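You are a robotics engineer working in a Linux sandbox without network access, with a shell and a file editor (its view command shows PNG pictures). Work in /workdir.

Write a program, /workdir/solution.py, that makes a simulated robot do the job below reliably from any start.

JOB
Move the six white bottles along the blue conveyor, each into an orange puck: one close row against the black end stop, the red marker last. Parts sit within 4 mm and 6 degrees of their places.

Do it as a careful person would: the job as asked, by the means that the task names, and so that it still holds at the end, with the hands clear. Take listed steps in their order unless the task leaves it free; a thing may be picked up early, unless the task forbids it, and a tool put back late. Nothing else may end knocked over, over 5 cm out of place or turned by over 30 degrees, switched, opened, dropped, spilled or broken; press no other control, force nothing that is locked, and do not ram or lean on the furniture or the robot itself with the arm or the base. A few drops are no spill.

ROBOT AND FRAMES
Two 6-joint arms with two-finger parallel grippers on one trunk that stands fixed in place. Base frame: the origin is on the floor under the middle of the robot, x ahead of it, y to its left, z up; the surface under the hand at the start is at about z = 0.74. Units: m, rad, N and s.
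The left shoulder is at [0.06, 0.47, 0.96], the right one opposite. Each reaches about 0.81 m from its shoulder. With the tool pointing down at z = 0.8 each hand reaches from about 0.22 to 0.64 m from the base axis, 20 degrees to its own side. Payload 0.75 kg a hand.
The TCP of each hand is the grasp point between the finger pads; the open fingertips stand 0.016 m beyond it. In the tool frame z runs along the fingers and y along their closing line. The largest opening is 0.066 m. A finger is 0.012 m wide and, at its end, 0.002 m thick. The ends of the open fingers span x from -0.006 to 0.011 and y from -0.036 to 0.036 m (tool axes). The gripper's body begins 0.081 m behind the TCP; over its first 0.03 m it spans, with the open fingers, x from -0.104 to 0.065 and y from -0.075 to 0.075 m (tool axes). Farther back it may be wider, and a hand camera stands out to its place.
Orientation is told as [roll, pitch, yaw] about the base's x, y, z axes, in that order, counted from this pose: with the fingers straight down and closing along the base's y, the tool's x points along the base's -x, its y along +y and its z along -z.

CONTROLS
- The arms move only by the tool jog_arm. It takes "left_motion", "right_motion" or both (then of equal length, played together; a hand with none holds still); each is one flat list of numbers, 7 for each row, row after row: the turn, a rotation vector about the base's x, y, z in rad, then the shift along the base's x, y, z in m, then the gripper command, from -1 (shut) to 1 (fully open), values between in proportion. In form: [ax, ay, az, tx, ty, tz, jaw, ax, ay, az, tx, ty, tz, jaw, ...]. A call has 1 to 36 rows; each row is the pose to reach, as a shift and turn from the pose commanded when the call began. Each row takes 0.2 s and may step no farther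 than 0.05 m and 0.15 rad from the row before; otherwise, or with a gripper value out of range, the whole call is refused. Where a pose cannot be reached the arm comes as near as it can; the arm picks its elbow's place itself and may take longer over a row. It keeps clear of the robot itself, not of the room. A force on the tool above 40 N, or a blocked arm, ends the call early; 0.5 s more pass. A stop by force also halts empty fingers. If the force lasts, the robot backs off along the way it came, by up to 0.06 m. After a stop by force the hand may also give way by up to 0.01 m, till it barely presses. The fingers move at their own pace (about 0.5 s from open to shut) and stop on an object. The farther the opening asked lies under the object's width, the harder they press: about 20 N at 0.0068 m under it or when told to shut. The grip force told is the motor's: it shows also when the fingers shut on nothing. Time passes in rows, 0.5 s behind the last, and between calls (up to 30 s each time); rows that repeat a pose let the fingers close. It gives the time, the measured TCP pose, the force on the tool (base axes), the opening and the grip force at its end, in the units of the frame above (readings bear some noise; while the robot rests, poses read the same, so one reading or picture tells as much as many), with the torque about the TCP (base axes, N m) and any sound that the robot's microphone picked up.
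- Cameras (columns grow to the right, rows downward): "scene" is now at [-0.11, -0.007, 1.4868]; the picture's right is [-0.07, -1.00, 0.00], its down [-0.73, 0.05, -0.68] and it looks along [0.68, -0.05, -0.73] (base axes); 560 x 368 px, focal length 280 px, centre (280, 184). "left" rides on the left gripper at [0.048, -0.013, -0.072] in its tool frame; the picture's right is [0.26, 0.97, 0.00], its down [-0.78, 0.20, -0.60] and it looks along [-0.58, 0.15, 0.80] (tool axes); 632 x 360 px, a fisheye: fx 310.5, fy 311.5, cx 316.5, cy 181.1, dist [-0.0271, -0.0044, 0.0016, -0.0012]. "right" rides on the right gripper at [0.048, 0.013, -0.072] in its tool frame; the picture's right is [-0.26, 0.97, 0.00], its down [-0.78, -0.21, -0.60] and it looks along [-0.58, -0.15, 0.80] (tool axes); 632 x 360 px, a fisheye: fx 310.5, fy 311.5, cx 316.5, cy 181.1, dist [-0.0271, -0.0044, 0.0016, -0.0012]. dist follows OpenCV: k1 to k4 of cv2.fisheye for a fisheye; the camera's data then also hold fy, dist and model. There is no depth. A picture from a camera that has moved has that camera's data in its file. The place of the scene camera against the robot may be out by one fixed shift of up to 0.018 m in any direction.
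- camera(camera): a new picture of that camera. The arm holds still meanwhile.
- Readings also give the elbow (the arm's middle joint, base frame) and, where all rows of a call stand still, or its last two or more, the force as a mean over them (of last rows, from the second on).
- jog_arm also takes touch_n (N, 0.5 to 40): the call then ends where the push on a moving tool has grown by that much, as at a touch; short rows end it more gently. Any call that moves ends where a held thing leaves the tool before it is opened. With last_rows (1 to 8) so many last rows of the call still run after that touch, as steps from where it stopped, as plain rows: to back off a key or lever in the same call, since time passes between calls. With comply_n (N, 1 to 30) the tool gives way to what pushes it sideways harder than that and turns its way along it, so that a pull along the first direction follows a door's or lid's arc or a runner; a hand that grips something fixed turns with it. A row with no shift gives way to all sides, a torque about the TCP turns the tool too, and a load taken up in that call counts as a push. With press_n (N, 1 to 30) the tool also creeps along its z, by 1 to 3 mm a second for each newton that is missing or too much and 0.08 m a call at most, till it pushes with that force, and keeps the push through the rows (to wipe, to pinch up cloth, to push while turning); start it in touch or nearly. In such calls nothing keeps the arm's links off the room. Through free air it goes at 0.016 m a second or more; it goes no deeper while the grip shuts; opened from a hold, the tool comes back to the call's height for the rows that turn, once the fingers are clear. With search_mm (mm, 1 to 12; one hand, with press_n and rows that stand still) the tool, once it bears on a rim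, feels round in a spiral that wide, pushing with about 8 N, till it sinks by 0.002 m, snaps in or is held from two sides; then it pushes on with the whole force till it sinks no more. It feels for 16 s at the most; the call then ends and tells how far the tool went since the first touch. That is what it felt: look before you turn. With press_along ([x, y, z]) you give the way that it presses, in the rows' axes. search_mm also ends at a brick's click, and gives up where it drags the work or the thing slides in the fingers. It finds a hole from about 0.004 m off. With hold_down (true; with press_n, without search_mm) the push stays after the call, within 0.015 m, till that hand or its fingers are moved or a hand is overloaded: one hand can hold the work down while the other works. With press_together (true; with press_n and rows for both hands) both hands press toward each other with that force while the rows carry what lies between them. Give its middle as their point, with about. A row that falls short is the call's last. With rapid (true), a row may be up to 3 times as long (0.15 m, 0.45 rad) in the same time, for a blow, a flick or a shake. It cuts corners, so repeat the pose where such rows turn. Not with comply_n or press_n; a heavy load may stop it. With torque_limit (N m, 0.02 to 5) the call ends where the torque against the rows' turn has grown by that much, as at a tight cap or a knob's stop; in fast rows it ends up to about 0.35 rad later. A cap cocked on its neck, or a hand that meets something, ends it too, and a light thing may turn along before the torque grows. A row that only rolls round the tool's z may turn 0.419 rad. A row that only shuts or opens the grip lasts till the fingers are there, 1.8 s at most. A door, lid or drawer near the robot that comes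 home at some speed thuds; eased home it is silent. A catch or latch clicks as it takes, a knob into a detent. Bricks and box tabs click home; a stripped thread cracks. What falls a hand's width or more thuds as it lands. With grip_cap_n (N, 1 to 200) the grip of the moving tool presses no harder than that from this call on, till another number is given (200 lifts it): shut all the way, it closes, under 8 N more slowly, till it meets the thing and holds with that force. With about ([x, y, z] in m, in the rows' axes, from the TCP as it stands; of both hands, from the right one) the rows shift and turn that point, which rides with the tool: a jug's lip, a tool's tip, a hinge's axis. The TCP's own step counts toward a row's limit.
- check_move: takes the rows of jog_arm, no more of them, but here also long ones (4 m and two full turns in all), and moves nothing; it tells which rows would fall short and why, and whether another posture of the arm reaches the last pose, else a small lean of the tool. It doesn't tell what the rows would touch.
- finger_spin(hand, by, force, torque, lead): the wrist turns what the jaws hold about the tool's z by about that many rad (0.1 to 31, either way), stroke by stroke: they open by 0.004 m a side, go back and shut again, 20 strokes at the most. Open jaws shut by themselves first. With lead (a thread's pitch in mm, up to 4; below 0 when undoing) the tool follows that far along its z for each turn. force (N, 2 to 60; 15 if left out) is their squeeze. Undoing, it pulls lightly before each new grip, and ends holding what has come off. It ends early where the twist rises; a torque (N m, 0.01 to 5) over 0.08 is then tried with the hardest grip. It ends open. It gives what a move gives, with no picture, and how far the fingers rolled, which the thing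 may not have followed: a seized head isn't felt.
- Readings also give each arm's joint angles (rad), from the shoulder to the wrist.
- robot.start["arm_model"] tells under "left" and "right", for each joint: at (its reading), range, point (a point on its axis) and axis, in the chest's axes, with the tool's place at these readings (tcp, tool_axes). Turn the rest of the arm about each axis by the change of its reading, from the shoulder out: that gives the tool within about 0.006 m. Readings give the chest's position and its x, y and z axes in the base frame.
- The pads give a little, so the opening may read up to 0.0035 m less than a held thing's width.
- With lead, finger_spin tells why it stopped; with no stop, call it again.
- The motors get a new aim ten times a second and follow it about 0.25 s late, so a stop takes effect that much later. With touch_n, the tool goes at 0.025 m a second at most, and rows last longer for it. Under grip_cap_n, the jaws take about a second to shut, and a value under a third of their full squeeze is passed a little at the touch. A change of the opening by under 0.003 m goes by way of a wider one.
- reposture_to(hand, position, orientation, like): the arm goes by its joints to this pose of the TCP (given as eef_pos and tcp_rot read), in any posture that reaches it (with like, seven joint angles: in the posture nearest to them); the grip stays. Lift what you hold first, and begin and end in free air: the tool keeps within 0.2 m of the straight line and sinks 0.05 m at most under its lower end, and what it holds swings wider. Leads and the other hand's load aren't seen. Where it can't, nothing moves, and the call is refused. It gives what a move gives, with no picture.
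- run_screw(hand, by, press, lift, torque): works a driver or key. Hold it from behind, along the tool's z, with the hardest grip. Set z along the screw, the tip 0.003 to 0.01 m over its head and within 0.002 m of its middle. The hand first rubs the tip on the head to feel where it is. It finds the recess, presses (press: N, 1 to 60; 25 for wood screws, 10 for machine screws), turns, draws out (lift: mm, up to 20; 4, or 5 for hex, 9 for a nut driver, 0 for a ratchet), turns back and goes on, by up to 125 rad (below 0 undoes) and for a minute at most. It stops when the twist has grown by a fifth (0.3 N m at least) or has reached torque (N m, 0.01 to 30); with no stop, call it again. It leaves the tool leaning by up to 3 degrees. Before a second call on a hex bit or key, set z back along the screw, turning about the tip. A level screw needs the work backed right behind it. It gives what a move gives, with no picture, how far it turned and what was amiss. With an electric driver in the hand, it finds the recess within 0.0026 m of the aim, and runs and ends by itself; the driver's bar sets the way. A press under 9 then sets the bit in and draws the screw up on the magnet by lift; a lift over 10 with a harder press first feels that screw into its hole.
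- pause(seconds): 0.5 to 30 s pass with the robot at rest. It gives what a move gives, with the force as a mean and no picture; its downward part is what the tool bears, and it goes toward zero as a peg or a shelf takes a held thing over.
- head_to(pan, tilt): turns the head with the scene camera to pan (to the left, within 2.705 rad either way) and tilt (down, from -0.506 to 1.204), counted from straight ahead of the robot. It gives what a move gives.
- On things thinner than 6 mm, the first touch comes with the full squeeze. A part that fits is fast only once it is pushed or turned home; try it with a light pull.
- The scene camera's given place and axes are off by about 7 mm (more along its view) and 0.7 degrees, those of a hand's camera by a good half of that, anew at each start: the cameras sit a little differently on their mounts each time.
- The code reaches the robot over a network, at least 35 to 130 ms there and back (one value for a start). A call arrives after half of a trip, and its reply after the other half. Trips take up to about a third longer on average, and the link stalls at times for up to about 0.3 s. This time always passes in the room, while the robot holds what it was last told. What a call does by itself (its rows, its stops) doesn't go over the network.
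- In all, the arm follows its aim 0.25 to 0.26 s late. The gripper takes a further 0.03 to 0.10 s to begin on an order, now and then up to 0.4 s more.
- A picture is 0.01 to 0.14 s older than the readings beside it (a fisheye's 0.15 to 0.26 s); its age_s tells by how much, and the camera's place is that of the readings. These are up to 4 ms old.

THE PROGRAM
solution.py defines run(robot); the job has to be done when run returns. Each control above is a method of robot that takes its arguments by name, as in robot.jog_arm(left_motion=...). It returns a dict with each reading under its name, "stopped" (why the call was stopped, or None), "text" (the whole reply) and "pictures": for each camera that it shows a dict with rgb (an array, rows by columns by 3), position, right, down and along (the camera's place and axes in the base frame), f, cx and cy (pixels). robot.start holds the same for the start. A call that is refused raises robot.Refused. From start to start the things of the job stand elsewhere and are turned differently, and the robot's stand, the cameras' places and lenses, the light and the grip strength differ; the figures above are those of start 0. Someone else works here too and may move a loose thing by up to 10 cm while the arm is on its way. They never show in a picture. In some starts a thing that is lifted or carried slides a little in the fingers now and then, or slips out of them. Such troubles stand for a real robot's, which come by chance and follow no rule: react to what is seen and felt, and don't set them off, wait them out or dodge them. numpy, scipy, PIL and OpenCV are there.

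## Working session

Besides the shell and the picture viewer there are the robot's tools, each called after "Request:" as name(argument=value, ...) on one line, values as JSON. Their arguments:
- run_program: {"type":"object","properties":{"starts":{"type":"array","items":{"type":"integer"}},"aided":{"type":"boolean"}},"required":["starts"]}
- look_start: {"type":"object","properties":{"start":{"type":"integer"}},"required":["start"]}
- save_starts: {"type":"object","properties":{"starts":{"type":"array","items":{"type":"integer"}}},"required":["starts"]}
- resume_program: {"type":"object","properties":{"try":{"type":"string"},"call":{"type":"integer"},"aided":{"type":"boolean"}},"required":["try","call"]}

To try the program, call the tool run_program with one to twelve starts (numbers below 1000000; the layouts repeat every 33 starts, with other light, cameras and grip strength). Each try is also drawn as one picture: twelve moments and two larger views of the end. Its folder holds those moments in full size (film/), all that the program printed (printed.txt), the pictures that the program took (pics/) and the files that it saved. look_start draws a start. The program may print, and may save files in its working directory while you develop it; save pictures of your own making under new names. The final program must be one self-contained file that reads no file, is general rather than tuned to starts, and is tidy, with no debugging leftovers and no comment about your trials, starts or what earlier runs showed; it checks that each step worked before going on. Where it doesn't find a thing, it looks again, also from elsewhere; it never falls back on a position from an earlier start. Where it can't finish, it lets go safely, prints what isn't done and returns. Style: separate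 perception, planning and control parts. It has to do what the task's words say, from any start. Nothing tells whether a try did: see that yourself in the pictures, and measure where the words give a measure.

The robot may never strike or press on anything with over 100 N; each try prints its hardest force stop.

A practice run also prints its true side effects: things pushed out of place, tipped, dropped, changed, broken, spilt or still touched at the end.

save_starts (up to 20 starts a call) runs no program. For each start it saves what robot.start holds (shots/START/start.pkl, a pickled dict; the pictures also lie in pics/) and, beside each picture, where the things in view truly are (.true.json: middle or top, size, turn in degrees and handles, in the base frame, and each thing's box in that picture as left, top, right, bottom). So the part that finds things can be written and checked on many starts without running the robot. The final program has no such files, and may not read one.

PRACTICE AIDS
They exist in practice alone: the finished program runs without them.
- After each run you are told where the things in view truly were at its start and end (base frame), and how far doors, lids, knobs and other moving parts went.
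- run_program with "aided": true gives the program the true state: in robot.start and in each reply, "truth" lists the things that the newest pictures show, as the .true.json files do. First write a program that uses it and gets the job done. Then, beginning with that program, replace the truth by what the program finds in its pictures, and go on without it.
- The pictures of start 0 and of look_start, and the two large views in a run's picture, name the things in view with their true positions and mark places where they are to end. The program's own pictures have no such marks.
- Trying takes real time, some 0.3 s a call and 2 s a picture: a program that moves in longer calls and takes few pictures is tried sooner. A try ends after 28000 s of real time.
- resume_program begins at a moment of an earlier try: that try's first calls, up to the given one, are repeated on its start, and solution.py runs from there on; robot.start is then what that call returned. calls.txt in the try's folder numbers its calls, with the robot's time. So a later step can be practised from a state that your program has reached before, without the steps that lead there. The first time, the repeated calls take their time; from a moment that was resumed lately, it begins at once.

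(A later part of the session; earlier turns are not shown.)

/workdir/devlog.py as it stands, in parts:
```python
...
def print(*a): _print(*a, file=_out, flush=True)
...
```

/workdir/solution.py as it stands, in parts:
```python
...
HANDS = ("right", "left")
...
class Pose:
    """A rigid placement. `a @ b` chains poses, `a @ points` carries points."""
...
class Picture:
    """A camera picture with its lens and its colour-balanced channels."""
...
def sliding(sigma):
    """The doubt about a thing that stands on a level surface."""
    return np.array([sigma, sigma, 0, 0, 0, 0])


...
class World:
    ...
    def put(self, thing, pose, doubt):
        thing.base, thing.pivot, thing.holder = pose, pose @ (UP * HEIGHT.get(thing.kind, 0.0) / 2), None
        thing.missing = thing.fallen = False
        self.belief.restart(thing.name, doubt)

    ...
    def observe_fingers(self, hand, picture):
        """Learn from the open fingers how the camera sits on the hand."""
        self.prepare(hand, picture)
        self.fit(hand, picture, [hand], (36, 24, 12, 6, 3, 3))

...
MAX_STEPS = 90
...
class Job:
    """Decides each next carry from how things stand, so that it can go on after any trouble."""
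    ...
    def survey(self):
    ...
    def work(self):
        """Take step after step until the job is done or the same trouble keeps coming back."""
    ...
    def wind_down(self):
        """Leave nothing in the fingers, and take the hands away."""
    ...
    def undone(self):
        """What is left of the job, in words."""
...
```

Request:
run_program(starts=[109,99,101,102], aided=true)

```text
start 109: the program ran to its end; ended at 870 s after 447 calls; force stops 0; side effects: none; picture: runs/025_start109/film.png
truly, at the start (base frame, m): orange puck middle [0.427, -0.297, 0.754], turned 51.0 degrees; white bottle middle [0.559, 0.111, 0.85], turned 144.0 degrees; orange puck middle [0.385, -0.176, 0.754], turned -105.0 degrees; white bottle middle [0.564, 0.187, 0.85], turned -53.0 degrees; orange puck middle [0.458, -0.094, 0.754], turned -164.0 degrees; white bottle middle [0.566, 0.239, 0.85], turned -60.0 degrees; orange puck middle [0.504, 0.038, 0.754], turned 97.0 degrees; white bottle middle [0.564, 0.291, 0.85], turned -112.0 degrees; orange puck middle [0.4, 0.044, 0.754], turned 131.0 degrees; white bottle middle [0.565, 0.343, 0.85], turned -90.0 degrees; orange puck middle [0.474, 0.189, 0.754], turned -13.0 degrees; white bottle middle [0.567, 0.395, 0.85], turned -61.0 degrees; red lot marker middle [0.404, 0.295, 0.788], turned -22.0 degrees
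truly, at the end (base frame, m): orange puck middle [0.566, -0.365, 0.816], turned 100.0 degrees; white bottle middle [0.566, -0.365, 0.856], turned -125.0 degrees; orange puck middle [0.566, -0.315, 0.816], turned -99.0 degrees; white bottle middle [0.566, -0.315, 0.856], turned 173.0 degrees; orange puck middle [0.565, -0.266, 0.816], turned -132.0 degrees; white bottle middle [0.565, -0.266, 0.856], turned 140.0 degrees; orange puck middle [0.565, -0.163, 0.816], turned 43.0 degrees; white bottle middle [0.565, -0.214, 0.856], turned -169.0 degrees; orange puck middle [0.565, -0.213, 0.816], turned 32.0 degrees; white bottle middle [0.566, -0.163, 0.856], turned -155.0 degrees; orange puck middle [0.566, -0.113, 0.816], turned -74.0 degrees; white bottle middle [0.566, -0.114, 0.856], turned -105.0 degrees; red lot marker middle [0.566, -0.063, 0.85], turned -91.0 degrees
done

start 99: the program ran to its end; ended at 761 s after 404 calls; force stops 0; side effects: none; picture: runs/025_start99/film.png
truly, at the start (base frame, m): orange puck middle [0.384, -0.291, 0.754], turned 86.0 degrees; white bottle middle [0.567, 0.035, 0.85], turned -62.0 degrees; orange puck middle [0.442, -0.155, 0.754], turned 56.0 degrees; white bottle middle [0.564, 0.087, 0.85], turned -53.0 degrees; orange puck middle [0.349, -0.218, 0.754], turned -86.0 degrees; white bottle middle [0.566, 0.139, 0.85], turned -60.0 degrees; orange puck middle [0.316, -0.14, 0.754], turned 158.0 degrees; white bottle middle [0.564, 0.191, 0.85], turned -112.0 degrees; orange puck middle [0.314, -0.059, 0.754], turned -169.0 degrees; white bottle middle [0.565, 0.243, 0.85], turned -90.0 degrees; orange puck middle [0.425, -0.007, 0.754], turned -33.0 degrees; white bottle middle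 [0.567, 0.295, 0.85], turned -61.0 degrees; red lot marker middle [0.328, 0.102, 0.788], turned 108.0 degrees
truly, at the end (base frame, m): orange puck middle [0.565, -0.464, 0.816], turned 129.0 degrees; white bottle middle [0.565, -0.464, 0.856], turned 4.0 degrees; orange puck middle [0.565, -0.263, 0.816], turned 67.0 degrees; white bottle middle [0.565, -0.415, 0.856], turned -108.0 degrees; orange puck middle [0.564, -0.415, 0.816], turned -78.0 degrees; white bottle middle [0.565, -0.363, 0.856], turned 153.0 degrees; orange puck middle [0.565, -0.364, 0.816], turned 157.0 degrees; white bottle middle [0.565, -0.314, 0.856], turned -179.0 degrees; orange puck middle [0.565, -0.314, 0.816], turned -159.0 degrees; white bottle middle [0.564, -0.263, 0.856], turned -136.0 degrees; orange puck middle [0.564, -0.213, 0.816], turned -35.0 degrees; white bottle middle [0.565, -0.213, 0.856], turned -97.0 degrees; red lot marker middle [0.567, -0.163, 0.85], turned 41.0 degrees
done

start 101: the program ran to its end; ended at 927 s after 482 calls; force stops 0; side effects: none; picture: runs/025_start101/film.png
truly, at the start (base frame, m): orange puck middle [0.362, -0.166, 0.754], turned 90.0 degrees; white bottle middle [0.567, 0.135, 0.85], turned -62.0 degrees; orange puck middle [0.46, -0.232, 0.754], turned -97.0 degrees; white bottle middle [0.564, 0.187, 0.85], turned -53.0 degrees; orange puck middle [0.488, -0.094, 0.754], turned -100.0 degrees; white bottle middle [0.566, 0.239, 0.85], turned -60.0 degrees; orange puck middle [0.39, -0.081, 0.754], turned -156.0 degrees; white bottle middle [0.564, 0.291, 0.85], turned -112.0 degrees; orange puck middle [0.31, 0.022, 0.754], turned 9.0 degrees; white bottle middle [0.565, 0.343, 0.85],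 turned -90.0 degrees; orange puck middle [0.451, 0.08, 0.754], turned -60.0 degrees; white bottle middle [0.567, 0.395, 0.85], turned -61.0 degrees; red lot marker middle [0.463, 0.175, 0.788], turned -6.0 degrees
truly, at the end (base frame, m): orange puck middle [0.566, -0.365, 0.816], turned 112.0 degrees; white bottle middle [0.566, -0.365, 0.856], turned 26.0 degrees; orange puck middle [0.566, -0.315, 0.816], turned -71.0 degrees; white bottle middle [0.566, -0.315, 0.856], turned -36.0 degrees; orange puck middle [0.565, -0.163, 0.816], turned -138.0 degrees; white bottle middle [0.565, -0.264, 0.856], turned 143.0 degrees; orange puck middle [0.565, -0.264, 0.816], turned -153.0 degrees; white bottle middle [0.564, -0.213, 0.856], turned -159.0 degrees; orange puck middle [0.564, -0.214, 0.816], turned 13.0 degrees; white bottle middle [0.565, -0.164, 0.856], turned -154.0 degrees; orange puck middle [0.565, -0.114, 0.816], turned -113.0 degrees; white bottle middle [0.565, -0.115, 0.856], turned -113.0 degrees; red lot marker middle [0.566, -0.064, 0.85], turned -78.0 degrees
done

start 102: the program ran to its end; ended at 849 s after 446 calls; force stops 0; side effects: none; picture: runs/025_start102/film.png
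truly, at the start (base frame, m): orange puck middle [0.456, -0.249, 0.754], turned 26.0 degrees; white bottle middle [0.617, 0.185, 0.85], turned -62.0 degrees; orange puck middle [0.542, -0.11, 0.754], turned -5.0 degrees; white bottle middle [0.614, 0.237, 0.85], turned -53.0 degrees; orange puck middle [0.481, -0.007, 0.754], turned 1.0 degrees; white bottle middle [0.616, 0.289, 0.85], turned -60.0 degrees; orange puck middle [0.36, 0.04, 0.754], turned -4.0 degrees; white bottle middle [0.614, 0.341, 0.85], turned -112.0 degrees; orange puck middle [0.489, 0.112, 0.754], turned -36.0 degrees; white bottle middle [0.615, 0.393, 0.85], turned -90.0 degrees; orange puck middle [0.393, 0.213, 0.754], turned 169.0 degrees; white bottle middle [0.617, 0.445, 0.85], turned -61.0 degrees; red lot marker middle [0.496, 0.305, 0.788], turned -37.0 degrees
truly, at the end (base frame, m): orange puck middle [0.615, -0.315, 0.816], turned 71.0 degrees; white bottle middle [0.615, -0.314, 0.856], turned -158.0 degrees; orange puck middle [0.615, -0.214, 0.816], turned -64.0 degrees; white bottle middle [0.615, -0.265, 0.856], turned -163.0 degrees; orange puck middle [0.615, -0.163, 0.816], turned -59.0 degrees; white bottle middle [0.615, -0.214, 0.856], turned 143.0 degrees; orange puck middle [0.614, -0.264, 0.816], turned -27.0 degrees; white bottle middle [0.615, -0.163, 0.856], turned 159.0 degrees; orange puck middle [0.616, -0.113, 0.816], turned -65.0 degrees; white bottle middle [0.616, -0.114, 0.856], turned 175.0 degrees; orange puck middle [0.613, -0.063, 0.816], turned 160.0 degrees; white bottle middle [0.613, -0.064, 0.856], turned -143.0 degrees; red lot marker middle [0.615, -0.014, 0.85], turned -37.0 degrees
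done
```

```bash
cd /workdir; for s in 109 99 101 102; do echo "=== $s"; grep -E "Trouble|DROP|Error|LOCATE.* F |RIGHT|Giving|SHIFT" runs/025_start$s/out.txt | grep -v "dev drop" | sed -E 's/ +/ /g; s/\(.(left|right)., \[[^]]*\], [-0-9.]*,/\1/; s/lean [0-9]+ [0-9]+ [0-9]+ //' | cut -c1-105; done
```

```text
=== 109
DROP bottle 1 0.66 1
 LOCATE bottle 1 F true [444, 293, 757] t90 err [2.4, 3.7, -0.4]
72 RIGHTING bottle 1 [446.4, 296.7, 756.6] lean 91 -> left 1.28, [-84.0, 46.0], [-74.0, -45.0])
DROP bottle 4 0.66 1
 LOCATE bottle 4 F true [450, 297, 758] t90 err [3.7, 4.3, -1.4]
133 RIGHTING bottle 4 [453.7, 301.3, 756.6] lean 92 -> left 1.29, [-83.0, 47.0], [-14.0, -45.0])
DROP bottle 2 0.66 1
 LOCATE bottle 2 F true [439, 320, 757] t90 err [4.2, 4.2, -0.9]
195 RIGHTING bottle 2 [443.2, 324.2, 756.1] lean 92 -> left 1.28, [-87.0, 47.0], [-14.0, -45.0])
=== 99
DROP bottle 1 0.5200000000000001 1
 LOCATE bottle 1 F true [463, 58, 758] t90 err [1.0, 4.6, -1.0]
72 RIGHTING bottle 1 [464.0, 62.6, 757.0] lean 91 -> left 1.55, [95.0, -31.0], [-21.0, 60.0])
DROP bottle 2 0.5800000000000001 1
 LOCATE bottle 2 F true [493, 132, 758] t90 err [0.1, 4.5, -2.1]
133 RIGHTING bottle 2 [493.1, 136.5, 755.9] lean 91 -> left 5.28, [-82.0, 2.0], [-41.0, -0.0])
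146 RIGHTING bottle 2 [424.8, 154.9, 757.9] lean 90 -> left 2.04, [-41.0, 45.0], [-77.0, -45.0])
DROP bottle 4 0.6400000000000001 1
 LOCATE bottle 4 F true [457, 190, 758] t90 err [0.2, 4.6, -1.5]
206 RIGHTING bottle 4 [457.2, 194.6, 756.5] lean 91 -> left 1.32, [-79.0, 46.0], [-68.0, -45.0])
=== 101
Trouble: puck 1 is not where it was
DROP bottle 2 0.6400000000000001 1
 LOCATE bottle 2 F true [320, 264, 758] t90 err [-1.9, 4.0, -0.6]
104 RIGHTING bottle 2 [318.1, 268.0, 757.4] lean 90 -> left 1.41, [-80.0, 30.0], [-77.0, -60.0])
DROP bottle 5 0.6400000000000001 1
197 RIGHTING bottle 5 [393.9, 290.9, 756.8] lean 91 -> left 1.33, [-85.0, 46.0], [-59.0, -45.0])
DROP bottle 3 0.6400000000000001 1
 LOCATE bottle 3 F true [334, 277, 758] t90 err [-0.8, 5.4, -1.4]
281 RIGHTING bottle 3 [333.2, 282.4, 756.6] lean 90 -> left 1.29, [-85.0, 45.0], [-47.0, -45.0])
=== 102
Trouble: the left arm stopped in row 9 (left hand): the held thing left the tool; the commanded pose is n
DROP bottle 1 0.5800000000000001 -1
 LOCATE bottle 1 F true [553, 195, 758] t90 err [3.5, -1.4, -1.8]
123 RIGHTING bottle 1 [556.5, 193.6, 756.2] lean 91 -> left 8.09, [-84.0, 14.0], [-113.0, 15.0])
136 RIGHTING bottle 1 [361.5, 295.9, 757.0] lean 94 -> left 2.1, [-111.0, -34.0], [-69.0, 60.0])
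DROP bottle 6 0.5000000000000001 1
 LOCATE bottle 6 F true [534, 196, 758] t90 err [3.2, -2.7, -0.9]
204 RIGHTING bottle 6 [537.2, 193.3, 757.1] lean 91 -> left 4.83, [-84.0, 1.0], [-50.0, -0.0])
217 RIGHTING bottle 6 [337.9, 129.9, 757.6] lean 90 -> left 2.17, [-51.0, 45.0], [-106.0, -45.0])
```

```bash
cd /workdir && sed -n '158,163p' runs/024_start76/calls.txt | cut -c1-90; cat > exp11.py <<'E'

def _resumed(r):
    start = dict(r.start); start['pictures'] = {h: r.camera(camera=h)['pictures'][h] for h in HANDS}
    r.start = start
    job = Job(r); w = job.world
    for hand in HANDS: w.observe_fingers(hand, Picture(start['pictures'][hand]))
    job.survey()
    t = next(b for b in w.bottles if b.base is None)
    w.put(t, Pose((0.52, -0.2, 0.74)), sliding(0.02)); t.missing = t.upset = True
    global MAX_STEPS; MAX_STEPS = 5
    job.work(); job.wind_down(); print(job.undone())
_run = _resumed
E
cat src/[a-e]_*.py devlog.py exp11.py > solution.py && python3 -m py_compile solution.py
```

```text
158 300.9 s camera
159 305.1 s jog_arm
160 305.2 s camera
161 308.3 s pause
162 309.5 s jog_arm
163 310.7 s jog_arm
```

Request:
resume_program(try="024_start76", call=159, aided=true)

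```text
start 76: the program ran to its end; ended at 723 s after 226 calls; force stops 0; side effects: none; picture: runs/026_start76/film.png
truly, at the start (base frame, m): orange puck middle [0.427, -0.297, 0.754], turned 51.0 degrees; white bottle middle [0.559, 0.111, 0.85], turned 144.0 degrees; orange puck middle [0.385, -0.176, 0.754], turned -105.0 degrees; white bottle middle [0.564, 0.187, 0.85], turned -53.0 degrees; orange puck middle [0.458, -0.094, 0.754], turned -164.0 degrees; white bottle middle [0.566, 0.239, 0.85], turned -60.0 degrees; orange puck middle [0.504, 0.038, 0.754], turned 97.0 degrees; white bottle middle [0.564, 0.291, 0.85], turned -112.0 degrees; orange puck middle [0.4, 0.044, 0.754], turned 131.0 degrees; white bottle middle [0.565, 0.343, 0.85], turned -90.0 degrees; orange puck middle [0.474, 0.189, 0.754], turned -13.0 degrees; white bottle middle [0.567, 0.395, 0.85], turned -61.0 degrees; red lot marker middle [0.404, 0.295, 0.788], turned -22.0 degrees
truly, at the end (base frame, m): orange puck middle [0.564, -0.366, 0.816], turned 102.0 degrees; white bottle middle [0.47, -0.368, 0.788], turned -137.0 degrees; orange puck middle [0.563, -0.314, 0.816], turned -90.0 degrees; white bottle middle [0.563, -0.314, 0.856], turned -129.0 degrees; orange puck middle [0.565, -0.263, 0.816], turned -137.0 degrees; white bottle middle [0.499, -0.199, 0.758], turned -177.0 degrees; orange puck middle [0.565, -0.159, 0.816], turned 40.0 degrees; white bottle middle [0.564, 0.291, 0.85], turned -112.0 degrees; orange puck middle [0.566, -0.212, 0.816], turned 44.0 degrees; white bottle middle [0.565, 0.343, 0.85], turned -90.0 degrees; orange puck middle [0.565, -0.103, 0.816], turned -73.0 degrees; white bottle middle [0.567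, 0.395, 0.85], turned -61.0 degrees; red lot marker middle [0.404, 0.295, 0.788], turned -22.0 degrees
done
```

```bash
cd /workdir; grep -v -E "^   (settle|guide|held|gripped)" runs/026_start76/out.txt | cut -c1-150 | head -70
```

```text
   7 look scene CCCC---CCC--- [579.1, -242.7]
   9 look left .CCC---..C--- [571.0, -243.7]
   11 look left ....---CCC--- [570.5, -241.2]
   14 look right CCCC---..C--- [569.3, -241.4]
   16 look right ....---...--- [566.9, -240.9]
   21 look scene CCCC---CCCM-- [567.1, -240.9]
   23 look left ....---CCCM-- [568.0, -240.9]
   25 look left .CCC---CCCM-- [567.7, -240.0]
   27 look left ...C---..CM-- [567.8, -240.1]
   30 look right .CCC---...M-- [568.5, -239.6]
   32 look right ...C---...M-- [568.6, -239.5]
   34 look right .CCC---...M-- [568.6, -239.1]
   37 look left CCCC---CC.M-- [568.8, -239.3]
   39 look left C.C.---CCCM-- [568.8, -239.3]
   41 look left C...---...M-- [568.9, -239.3]
   46 look scene CCCC---CCCM-- [568.9, -239.3]
   48 look left ....---CCCM-- [568.9, -239.3]
   50 look left .CCC---CCCM-- [568.9, -239.2]
   52 look left ...C---..CM-- [568.9, -239.2]
   55 look right .CCC---...M-- [568.9, -239.3]
   57 look right ...C---...M-- [568.8, -239.2]
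   59 look right .CCC---..CM-- [568.8, -239.1]
   62 look left CCCC---C..M-- [568.8, -239.1]
   64 look left C.C.---CCCM-- [568.8, -239.1]
   66 look left C...---...M-- [568.8, -239.0]
   71 look scene CCCC---CCCM-- [568.8, -239.0]
   73 look left ....---CCCM-- [568.8, -239.0]
   75 look left .CCC---CCCM-- [568.8, -239.0]
   77 look left ...C---..CM-- [568.8, -239.1]
   80 look right .CCC---...M-- [568.9, -239.2]
   82 look right ...C---...M-- [568.8, -239.2]
   84 look right .CCC---..CM-- [568.8, -239.2]
   87 look left CCCC---CC.M-- [568.9, -239.1]
   89 look left C.C.---CCCM-- [568.9, -239.1]
   91 look left C...---...M-- [568.9, -239.1]
   94 look right ...C---..CM-- [568.9, -239.1]
   LOCATE bottle 4 UF lean 6 67 72 true [565, -366, 856] t0 err [1.5, 2.4, 3.1]
   96 look right ....---...C-- [571.0, -239.0]
   LOCATE bottle 4 F lean 7 65 72 true [565, -366, 856] t0 err [1.9, 1.5, 2.9]
   101 look scene CCCC---CCCC-- [571.0, -238.9]
   103 look left ....---CCC.-- [571.0, -238.9]
   105 look left .CCC---CCC.-- [571.0, -238.9]
   107 look left ...C---..C.-- [571.0, -238.9]
   110 look right .CCC---...C-- [571.1, -239.0]
   112 look right ...C---....-- [571.0, -239.0]
   114 look right .CCC---..C.-- [571.0, -238.9]
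   117 look left CCCC---C...-- [571.0, -238.9]
   119 look left C.C.---CCC.-- [571.0, -238.9]
   121 look left C...---....-- [571.0, -238.9]
   126 look scene CCCC---CCCC-- [571.1, -238.9]
   128 look left ....---CCC.-- [571.1, -238.9]
   130 look left .CCC---CCC.-- [571.1, -238.9]
   132 look left ...C---..C.-- [571.1, -238.9]
   135 look right .CCC---...C-- [571.0, -238.9]
   137 look right ...C---....-- [571.0, -238.9]
   139 look right .CCC---..C.-- [571.0, -238.9]
   142 look left CCCC---CC..-- [571.0, -238.9]
   144 look left C.C.---CCC.-- [571.0, -238.9]
   146 look left C...---....-- [571.0, -238.9]
146 RIGHTING bottle 4 [568.8, -369.8, 858.2] lean 7 -> ('right', [475.0, -370.0, 740.0], -370.0, 0.01, [-130.0, 7.0], [14.0, -0.0])
   149 look right ....---...C-- [571.0, -238.9]
   153 look right ....---...C-- [571.0, -238.9]
   156 look right ....---...C-- [571.0, -238.9]
   161 look right ....---...C-- [571.0, -238.8]
   placed true [470, -368, 788] t0 err [6.5, 0.0, 0.2] off [1.5, 2.0, 0.0]
161 puck 1 [403.9, 45.7, 740.0] -> ('right', [571.0, -200.0, 802.0], -203.0, 1.28, [46.0, 30.0], [-42.0, 30.0])
   163 look right .CCC---CCC.-- [571.5, -238.1]
   168 look right .C..---...C-- [571.2, -237.9]
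   176 look right .C..---...C-- [570.7, -238.1]
   placed true [565, -201, 816] t0 err [6.4, -0.4, -0.0] off [0.8, 0.9, -0.0]
```

```bash
cd /workdir && cat >> exp11.py <<'E'
_db = detect_belt
def detect_belt(p, eye):
    b = _db(p, eye); return Pose((b.p[0], b.p[1] - 0.15, b.p[2]), b.R)
E
sed -i 's/MAX_STEPS = 5/MAX_STEPS = 4/' exp11.py; cat src/[a-e]_*.py devlog.py exp11.py > solution.py && python3 -m py_compile solution.py
```

```text
(no output)
```

Request:
resume_program(try="024_start76", call=159, aided=true)

```text
start 76: the program ran to its end; ended at 565 s after 141 calls; force stops 0; side effects: none; picture: runs/027_start76/film.png
truly, at the start (base frame, m): orange puck middle [0.427, -0.297, 0.754], turned 51.0 degrees; white bottle middle [0.559, 0.111, 0.85], turned 144.0 degrees; orange puck middle [0.385, -0.176, 0.754], turned -105.0 degrees; white bottle middle [0.564, 0.187, 0.85], turned -53.0 degrees; orange puck middle [0.458, -0.094, 0.754], turned -164.0 degrees; white bottle middle [0.566, 0.239, 0.85], turned -60.0 degrees; orange puck middle [0.504, 0.038, 0.754], turned 97.0 degrees; white bottle middle [0.564, 0.291, 0.85], turned -112.0 degrees; orange puck middle [0.4, 0.044, 0.754], turned 131.0 degrees; white bottle middle [0.565, 0.343, 0.85], turned -90.0 degrees; orange puck middle [0.474, 0.189, 0.754], turned -13.0 degrees; white bottle middle [0.567, 0.395, 0.85], turned -61.0 degrees; red lot marker middle [0.404, 0.295, 0.788], turned -22.0 degrees
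truly, at the end (base frame, m): orange puck middle [0.566, -0.366, 0.816], turned 102.0 degrees; white bottle middle [0.565, -0.366, 0.856], turned 79.0 degrees; orange puck middle [0.565, -0.302, 0.816], turned -98.0 degrees; white bottle middle [0.565, -0.253, 0.856], turned -121.0 degrees; orange puck middle [0.564, -0.253, 0.816], turned -121.0 degrees; white bottle middle [0.565, -0.302, 0.856], turned 65.0 degrees; orange puck middle [0.504, 0.038, 0.754], turned 97.0 degrees; white bottle middle [0.564, 0.291, 0.85], turned -112.0 degrees; orange puck middle [0.563, -0.204, 0.816], turned 36.0 degrees; white bottle middle [0.565, 0.343, 0.85], turned -90.0 degrees; orange puck middle [0.474, 0.189, 0.754], turned -13.0 degrees; white bottle middle [0.567, 0.395, 0.85], turned -61.0 degrees; red lot marker middle [0.404, 0.295, 0.788], turned -22.0 degrees
done
```

```bash
cd /workdir && ls && awk 'length>120 {print FILENAME": "FNR}' src/*.py; wc -l src/*.py; tail -40 runs/027_start76/out.txt | cut -c1-200
```

```text
W.npy
__pycache__
an1.py
an2.py
an3.py
an4.py
an5.py
an6.py
an7.py
an8.py
build.sh
devlog.py
dv.py
e1.py
e2.py
e3.py
e4.py
e5.py
e6.py
ed.py
exp1.py
exp10.py
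exp11.py
exp2.py
exp3.py
exp4.py
exp5.py
exp6.py
exp7.py
exp8.py
exp9.py
geo.py
jl.py
pics
reg.py
runs
shots
snap.py
solution.py
src
src_008
src_009
src_012
src_015pre
src_016
src_021
src_022
src_024
start0
summ.py
t1.py
t10.py
t11.py
t12.py
t13.py
t14.py
t15.py
t16.py
t17.py
t18.py
t19.py
t2.py
t20.py
t21.py
t22.py
t23.py
t24.py
t25.py
t26.py
t27.py
t28.py
t29.py
t3.py
t30.py
t31.py
t32.py
t33.py
t34.py
t35.py
t36.py
t37.py
t4.py
t5.py
t6.py
t7.py
t8.py
t9.py
tj.py
tr.py
v
   221 src/a_model.py
   922 src/b_percep.py
   394 src/c_plan.py
   353 src/d_ctrl.py
   251 src/e_job.py
  2141 total
   guide [-0.4, 0.6, -0.7] true [564, -206, 821] t0 err [1.7, -2.7, -1.2] [0.9, 1.1, 1.5]
   guide [-2.4, 31.4, 5.1] true [562, -217, 825] t3 err [1.0, -3.5, -1.9] [16.9, 17.9, -6.0]
   settle [2.4, -31.4, -6.1] [2.2, -30.4, -5.1] 4 true [562, -219, 824] t3 err [1.2, -2.6, -1.9]
   96 look right .C..C.-...... [565.2, -379.7]
   placed true [563, -218, 816] t0 err [0.9, -3.0, -0.0] off [-2.0, 30.7, -0.0]
96 bottle 1 [566.6, -315.6, 802.0] -> ('right', [566.6, -270.0, 808.0], -303.2, 0.0, [7.0, -0.0], [22.0, -0.0])
   98 look right .C..CC-CC.... [565.1, -380.5]
   settle [-0.1, -1.2, -0.1] [-0.1, -1.2, -0.1] 0 
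   gripped 0.027 true [567, -316, 856] t0 err [3.2, -1.5, -5.8]
   102 look right .C.CCCCCC.... [565.1, -380.5]
   held True shift [2.5, 0.1, -2.0] turn [-0.3, 0.6, 0.0] lean 0.6 true [563, -268, 904] t0 err [2.6, -1.6, -3.7]
   guide [0.3, -1.0, -0.6] true [565, -268, 886] t1 err [1.9, -1.6, -3.4] [15.9, 6.3, 0.0]
   settle [-0.3, 1.0, 0.6] [-0.8, 0.5, 0.6] 1 true [565, -267, 886] t1 err [2.3, -2.1, -3.4]
   guide [0.3, -0.2, -1.4] true [565, -267, 866] t1 err [2.0, -1.6, -3.5] [2.2, 0.2, 1.7]
   guide [-6.7, 26.6, 1.9] true [561, -273, 864] t11 err [-2.3, -5.7, -4.0] [10.1, 10.8, -0.8]
   107 look right .C.CMCCCC.... [565.1, -380.4]
   held True shift [-0.3, -0.1, 0.9] turn [-0.1, -0.2, 0.0] lean 1.7 true [561, -273, 864] t11 err [-1.9, -5.8, -4.7]
   settle [6.2, -26.5, -2.1] [6.2, -25.3, -0.8] 4 true [562, -274, 864] t11 err [-2.4, -5.8, -6.0]
   114 look right .C.CMCCCC.... [565.2, -380.4]
   placed true [564, -261, 856] t0 err [3.1, 0.1, -5.8] off [1.5, 43.1, -6.0]
   116 look right .C..CCCCC...C [563.1, -385.1]
116 bottle 6 [475.3, -209.2, 740.0] -> ('right', [562.9, -322.5, 808.0], -308.6, 0.02, [32.0, -0.0], [-4.0, -0.0])
   118 look right .C...CC.C...C [563.1, -385.2]
   settle [0.1, 0.2, -0.4] [0.1, 0.2, -0.4] 0 
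   gripped 0.0274 true [475, -202, 788] t0 err [0.4, -7.0, 0.2]
   122 look right .C..CCCCC...C [562.9, -385.5]
   held True shift [-0.6, 0.2, 3.2] turn [-0.3, 0.4, 0.0] lean 0.7 true [563, -313, 897] t1 err [0.5, -7.4, -3.9]
   guide [0.7, 0.1, -1.8] true [564, -316, 885] t1 err [-0.5, -6.8, -3.6] [14.4, 4.0, -0.2]
   settle [-0.7, -0.1, 1.8] [-0.7, -0.1, 1.8] 0 true [564, -316, 885] t1 err [-0.5, -6.8, -3.6]
   guide [-0.5, -0.6, -1.3] true [563, -316, 867] t1 err [-0.3, -7.4, -4.4] [2.7, 0.8, 1.8]
   guide [-0.1, -4.0, -2.1] true [564, -306, 860] t1 err [-0.1, -6.8, -3.9] [-14.0, -6.9, -1.7]
   126 look right .C..CCCCC...C [562.8, -385.5]
   held True shift [0.5, 0.1, -0.1] turn [-0.1, 0.1, 0.0] lean 0.4 true [564, -306, 860] t1 err [0.4, -7.9, -5.4]
   settle [-0.5, 5.0, 2.6] [-0.2, 0.3, 1.8] 2 true [565, -301, 862] t1 err [-1.1, -8.6, -6.6]
   131 look right .....CCCC...C [562.7, -385.6]
   placed true [565, -302, 856] t0 err [-1.0, -7.1, 0.2] off [0.4, 0.1, -0.0]
   137 look right .C...CCCC...C [562.7, -385.7]
   139 look right .C...CCCC...C [562.8, -385.7]
['the bottle of place 1 is off its place', 'the bottle of place 3 is off its place', 'place 4 has no bottle', 'place 5 has no puck', 'place 6 has no puck', 'the marker does not close the row']
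sim 565.1 calls 142 pictures 44 real 298 cpu 43
```

```bash
cd /workdir && cat build.sh && cat src/a_*.py
```

```text
cd /workdir; if [ "$1" = final ]; then cat src/[a-e]_*.py > solution.py; else cat src/[a-e]_*.py devlog.py > solution.py; fi; python3 -m py_compile solution.py; wc -l solution.py
"""Build a close row of bottles in pucks against the conveyor's end stop, the red marker last."""
from collections import Counter, namedtuple
from functools import partial

import cv2
import numpy as np
from scipy.ndimage import gaussian_filter1d, map_coordinates
from scipy.spatial import ConvexHull
from scipy.spatial.transform import Rotation

# ======================================================================================
# Geometry: poses, the arms' kinematics and the shapes of the things
# ======================================================================================

HANDS = ("right", "left")
UP = np.array([0.0, 0.0, 1.0])


def turn(vector):
    return cv2.Rodrigues(np.asarray(vector, float))[0]


def turn_vector(matrix):
    return Rotation.from_matrix(matrix).as_rotvec()


def turn_onto(a, b):
    """The least turn that takes one unit vector to another."""
    axis = np.cross(a, b)
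    return turn(unit(axis) * np.arctan2(length(axis), a @ b))


def about_y(angle):
    c, s = np.cos(angle), np.sin(angle)
    return np.array([[c, 0, s], [0, 1, 0], [-s, 0, c]])


def about_z(angle):
    c, s = np.cos(angle), np.sin(angle)
    return np.array([[c, -s, 0], [s, c, 0], [0, 0, 1]])


def length(vector):
    return np.linalg.norm(vector, axis=-1)


def sideways(vector):
    return length(vector[..., :2])


def unit(vector):
    return vector / np.maximum(length(vector), 1e-12)[..., None]


def spread_out(points, gap):
    """The points in their order, without those that lie within the gap of one that is kept."""
    kept = []
    for point in points:
        if all(length(point - other) > gap for other in kept):
            kept.append(point)
    return kept


class Pose:
    """A rigid placement. `a @ b` chains poses, `a @ points` carries points."""

    def __init__(self, p=(0, 0, 0), R=None):
        self.p = np.array(p, float)
        self.R = np.eye(3) if R is None else R

    def __matmul__(self, other):
        if isinstance(other, Pose):
            return Pose(self.p + self.R @ other.p, self.R @ other.R)
        return np.asarray(other, float) @ self.R.T + self.p

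    def inverse(self):
        return Pose(-self.R.T @ self.p, self.R.T)

    def shifted(self, shift):
        return Pose(self.p + shift, self.R)

    def turned(self, vector, pivot):
        rotation = turn(vector)
        return Pose(pivot + rotation @ (self.p - pivot), rotation @ self.R)

    def toward(self, other, share):
        return Pose(self.p + share * (other.p - self.p), turn(share * self.turn_to(other)) @ self.R)

    def turn_to(self, other):
        return turn_vector(other.R @ self.R.T)

    def lean(self):
        return float(np.arccos(np.clip(self.R[2, 2], -1, 1)))


def along_axis(point, axis):
    """A pose at the point whose z runs along the axis."""
    x = unit(np.cross(axis, np.eye(3)[np.argmin(np.abs(axis))]))
    return Pose(point, np.column_stack([x, np.cross(axis, x), axis]))


class Solid:
    """A convex body, for telling what hides what."""

    def __init__(self, corners):
        self.planes = np.unique(ConvexHull(corners).equations.round(7), axis=0)

    def blocks(self, eye, points):
        """Which of the sight lines from the eye to the points pass through the body."""
        slope = (points - eye) @ self.planes[:, :3].T
        reach = -(self.planes[:, :3] @ eye + self.planes[:, 3]) / np.where(slope == 0, 1e-12, slope)
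        enter = np.where(slope < 0, reach, 0.0).max(axis=1)
        return enter < np.where(slope >= 0, reach, 1.0).min(axis=1).clip(max=1.0)


def box_corners(xs, ys, zs):
    return np.array([(x, y, z) for x in xs for y in ys for z in zs])


def ring(radius, z, angles):
    return np.stack([radius * np.cos(angles), radius * np.sin(angles), np.full(np.shape(angles), z)], -1)


def prism(radius, low, high):
    angles = np.linspace(0, 2 * np.pi, 12, endpoint=False)
    return Solid(np.vstack([ring(radius, low, angles), ring(radius, high, angles)]))


SHOULDER = {"left": np.array([0.06, 0.47, 0.96]), "right": np.array([0.06, -0.47, 0.96])}
UPPER_ARM = np.array([0.05955, 0.0, 0.3])
FOREARM = 0.3
WRIST_TO_TCP = 0.19974
ELBOW_OFFSET = np.arctan2(UPPER_ARM[0], UPPER_ARM[2])
TOOL_DOWN = np.diag([-1.0, 1.0, -1.0])
MAX_OPENING = 0.066
JOINT_RANGE = np.array([[-3.0, -1.78, 0.1, -3.0, -1.8, -3.0], [3.0, 1.2, 3.05, 3.0, 2.175, 3.0]])


def links(hand, q):
    """Poses of the upper arm, the forearm and the tool."""
    upper = Pose(SHOULDER[hand], about_z(q[0]) @ about_y(q[1]))
    fore = Pose(upper @ UPPER_ARM, upper.R @ about_y(q[2]))
    R = fore.R @ about_z(q[3]) @ about_y(q[4]) @ about_z(q[5])
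    return upper, fore, Pose(fore.p + FOREARM * fore.R[:, 2] + WRIST_TO_TCP * R[:, 2], R)


def forward(hand, q):
    return links(hand, q)[2]


def inverse(hand, tool, longest=1.0):
    """Joint angles with the elbow up. The wrist is drawn in level to keep within the longest span."""
    wrist = tool.p - WRIST_TO_TCP * tool.R[:, 2] - SHOULDER[hand]
    wrist[:2] *= min(1.0, np.sqrt(max(longest ** 2 - wrist[2] ** 2, 0.01)) / sideways(wrist))
    span, upper = length(wrist), length(UPPER_ARM)
    lift = np.arccos(np.clip((upper ** 2 + span ** 2 - FOREARM ** 2) / (2 * upper * span), -1, 1))
    bend = np.arccos(np.clip((span ** 2 - upper ** 2 - FOREARM ** 2) / (2 * upper * FOREARM), -1, 1))
    q0 = np.arctan2(wrist[1], wrist[0])
    q1 = np.arctan2(length(wrist[:2]), wrist[2]) - lift - ELBOW_OFFSET
    q2 = bend + ELBOW_OFFSET
    M = (about_z(q0) @ about_y(q1 + q2)).T @ tool.R
    return np.array([q0, q1, q2, np.arctan2(M[1, 2], M[0, 2]), np.arccos(np.clip(M[2, 2], -1, 1)),
                     np.arctan2(M[2, 1], -M[2, 0])])


def tool_axes(heading, tilt):
    """Fingers closing level; they point down, swung out by tilt toward the heading."""
    return about_z(heading) @ about_y(-tilt) @ TOOL_DOWN


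def read_tool(reply, hand):
    R = Rotation.from_euler("xyz", reply[hand + "_tcp_rot"]).as_matrix() @ TOOL_DOWN
    return Pose(reply[hand + "_eef_pos"], R)


# The finger on the tool's +y side, y counted from half the opening.
PAD = np.array([0.0029, 0.0, 0.011])
FINGER_BACK = np.array([[-0.0021, -0.0003, 0.016], [-0.0244, 0.0055, -0.05]])
FINGER_END = np.array([[-0.0021, -0.0003, 0.016], [0.0078, -0.0003, 0.016]])
FINGER_FRONT = np.array([[0.0078, 0.0007, 0.016], [0.0195, 0.0235, -0.04]])
FINGER_CORNERS = np.vstack([box_corners((-0.003, 0.009), (-0.001, 0.002), (0.0165,)),
                            box_corners((-0.025, 0.021), (0.004, 0.025), (-0.04,))])
KNUCKLE_CORNERS = np.vstack([box_corners((-0.025, 0.022), (0.003, 0.032), (-0.036,)),
                             box_corners((-0.028, 0.028), (0.004, 0.034), (-0.046, -0.08))])
BODY_CORNERS = box_corners((-0.104, 0.065), (-0.075, 0.075), (-0.081, -0.111))

WRIST_RADIUS = 0.08
PLATFORM_FRONT, PLATFORM_TOP = 0.19, 0.84

TABLE_Z = 0.74
BELT_Z = 0.802
BELT_LENGTH = 0.82
BELT_HALF_WIDTH = 0.028
FRAME_HALF_WIDTH = 0.036
RAIL_INNER, RAIL_OUTER, RAIL_FOOT, RAIL_TOP = 0.027, 0.0325, 0.004, 0.013
STOP_THICKNESS, STOP_GAP, STOP_HEIGHT = 0.012, 0.0035, 0.0352

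PUCK_RADIUS, PUCK_HOLE, PUCK_HEIGHT, PUCK_FLOOR = 0.025, 0.0185, 0.028, 0.006
BOTTLE_RADIUS, LABEL_LOW, LABEL_HIGH = 0.0175, 0.0075, 0.0683
CAP_RADIUS, CAP_LOW, BOTTLE_HEIGHT = 0.014, 0.0817, 0.0964
STEM_RADIUS, MARKER_HEIGHT = 0.012, 0.096
BOTTLES = 6

# Each kind of thing as a stack of cylinders: radius, foot, top.
SHAPES = {
    "puck": [(PUCK_RADIUS, 0.0, PUCK_HEIGHT)],
    "bottle": [(BOTTLE_RADIUS, 0.0, LABEL_HIGH), (CAP_RADIUS, CAP_LOW, BOTTLE_HEIGHT)],
    "marker": [(PUCK_RADIUS, 0.0, PUCK_HEIGHT), (STEM_RADIUS, PUCK_HEIGHT, MARKER_HEIGHT)],
}
HEIGHT = {kind: shape[-1][2] for kind, shape in SHAPES.items()}


def lowest(kind, foot, axis):
    """The height of a thing's lowest point."""
    rims = [z * axis[..., 2] - radius * sideways(axis) for radius, *ends in SHAPES[kind] for z in ends]
    return foot[..., 2] + np.min(rims, axis=0)


def slot(index):
    """How far upstream of the stop the middle of a piece of the close row lies, with a hair's gap before each."""
    return PUCK_RADIUS + 0.0008 + index * (2 * PUCK_RADIUS + 0.00035)
```

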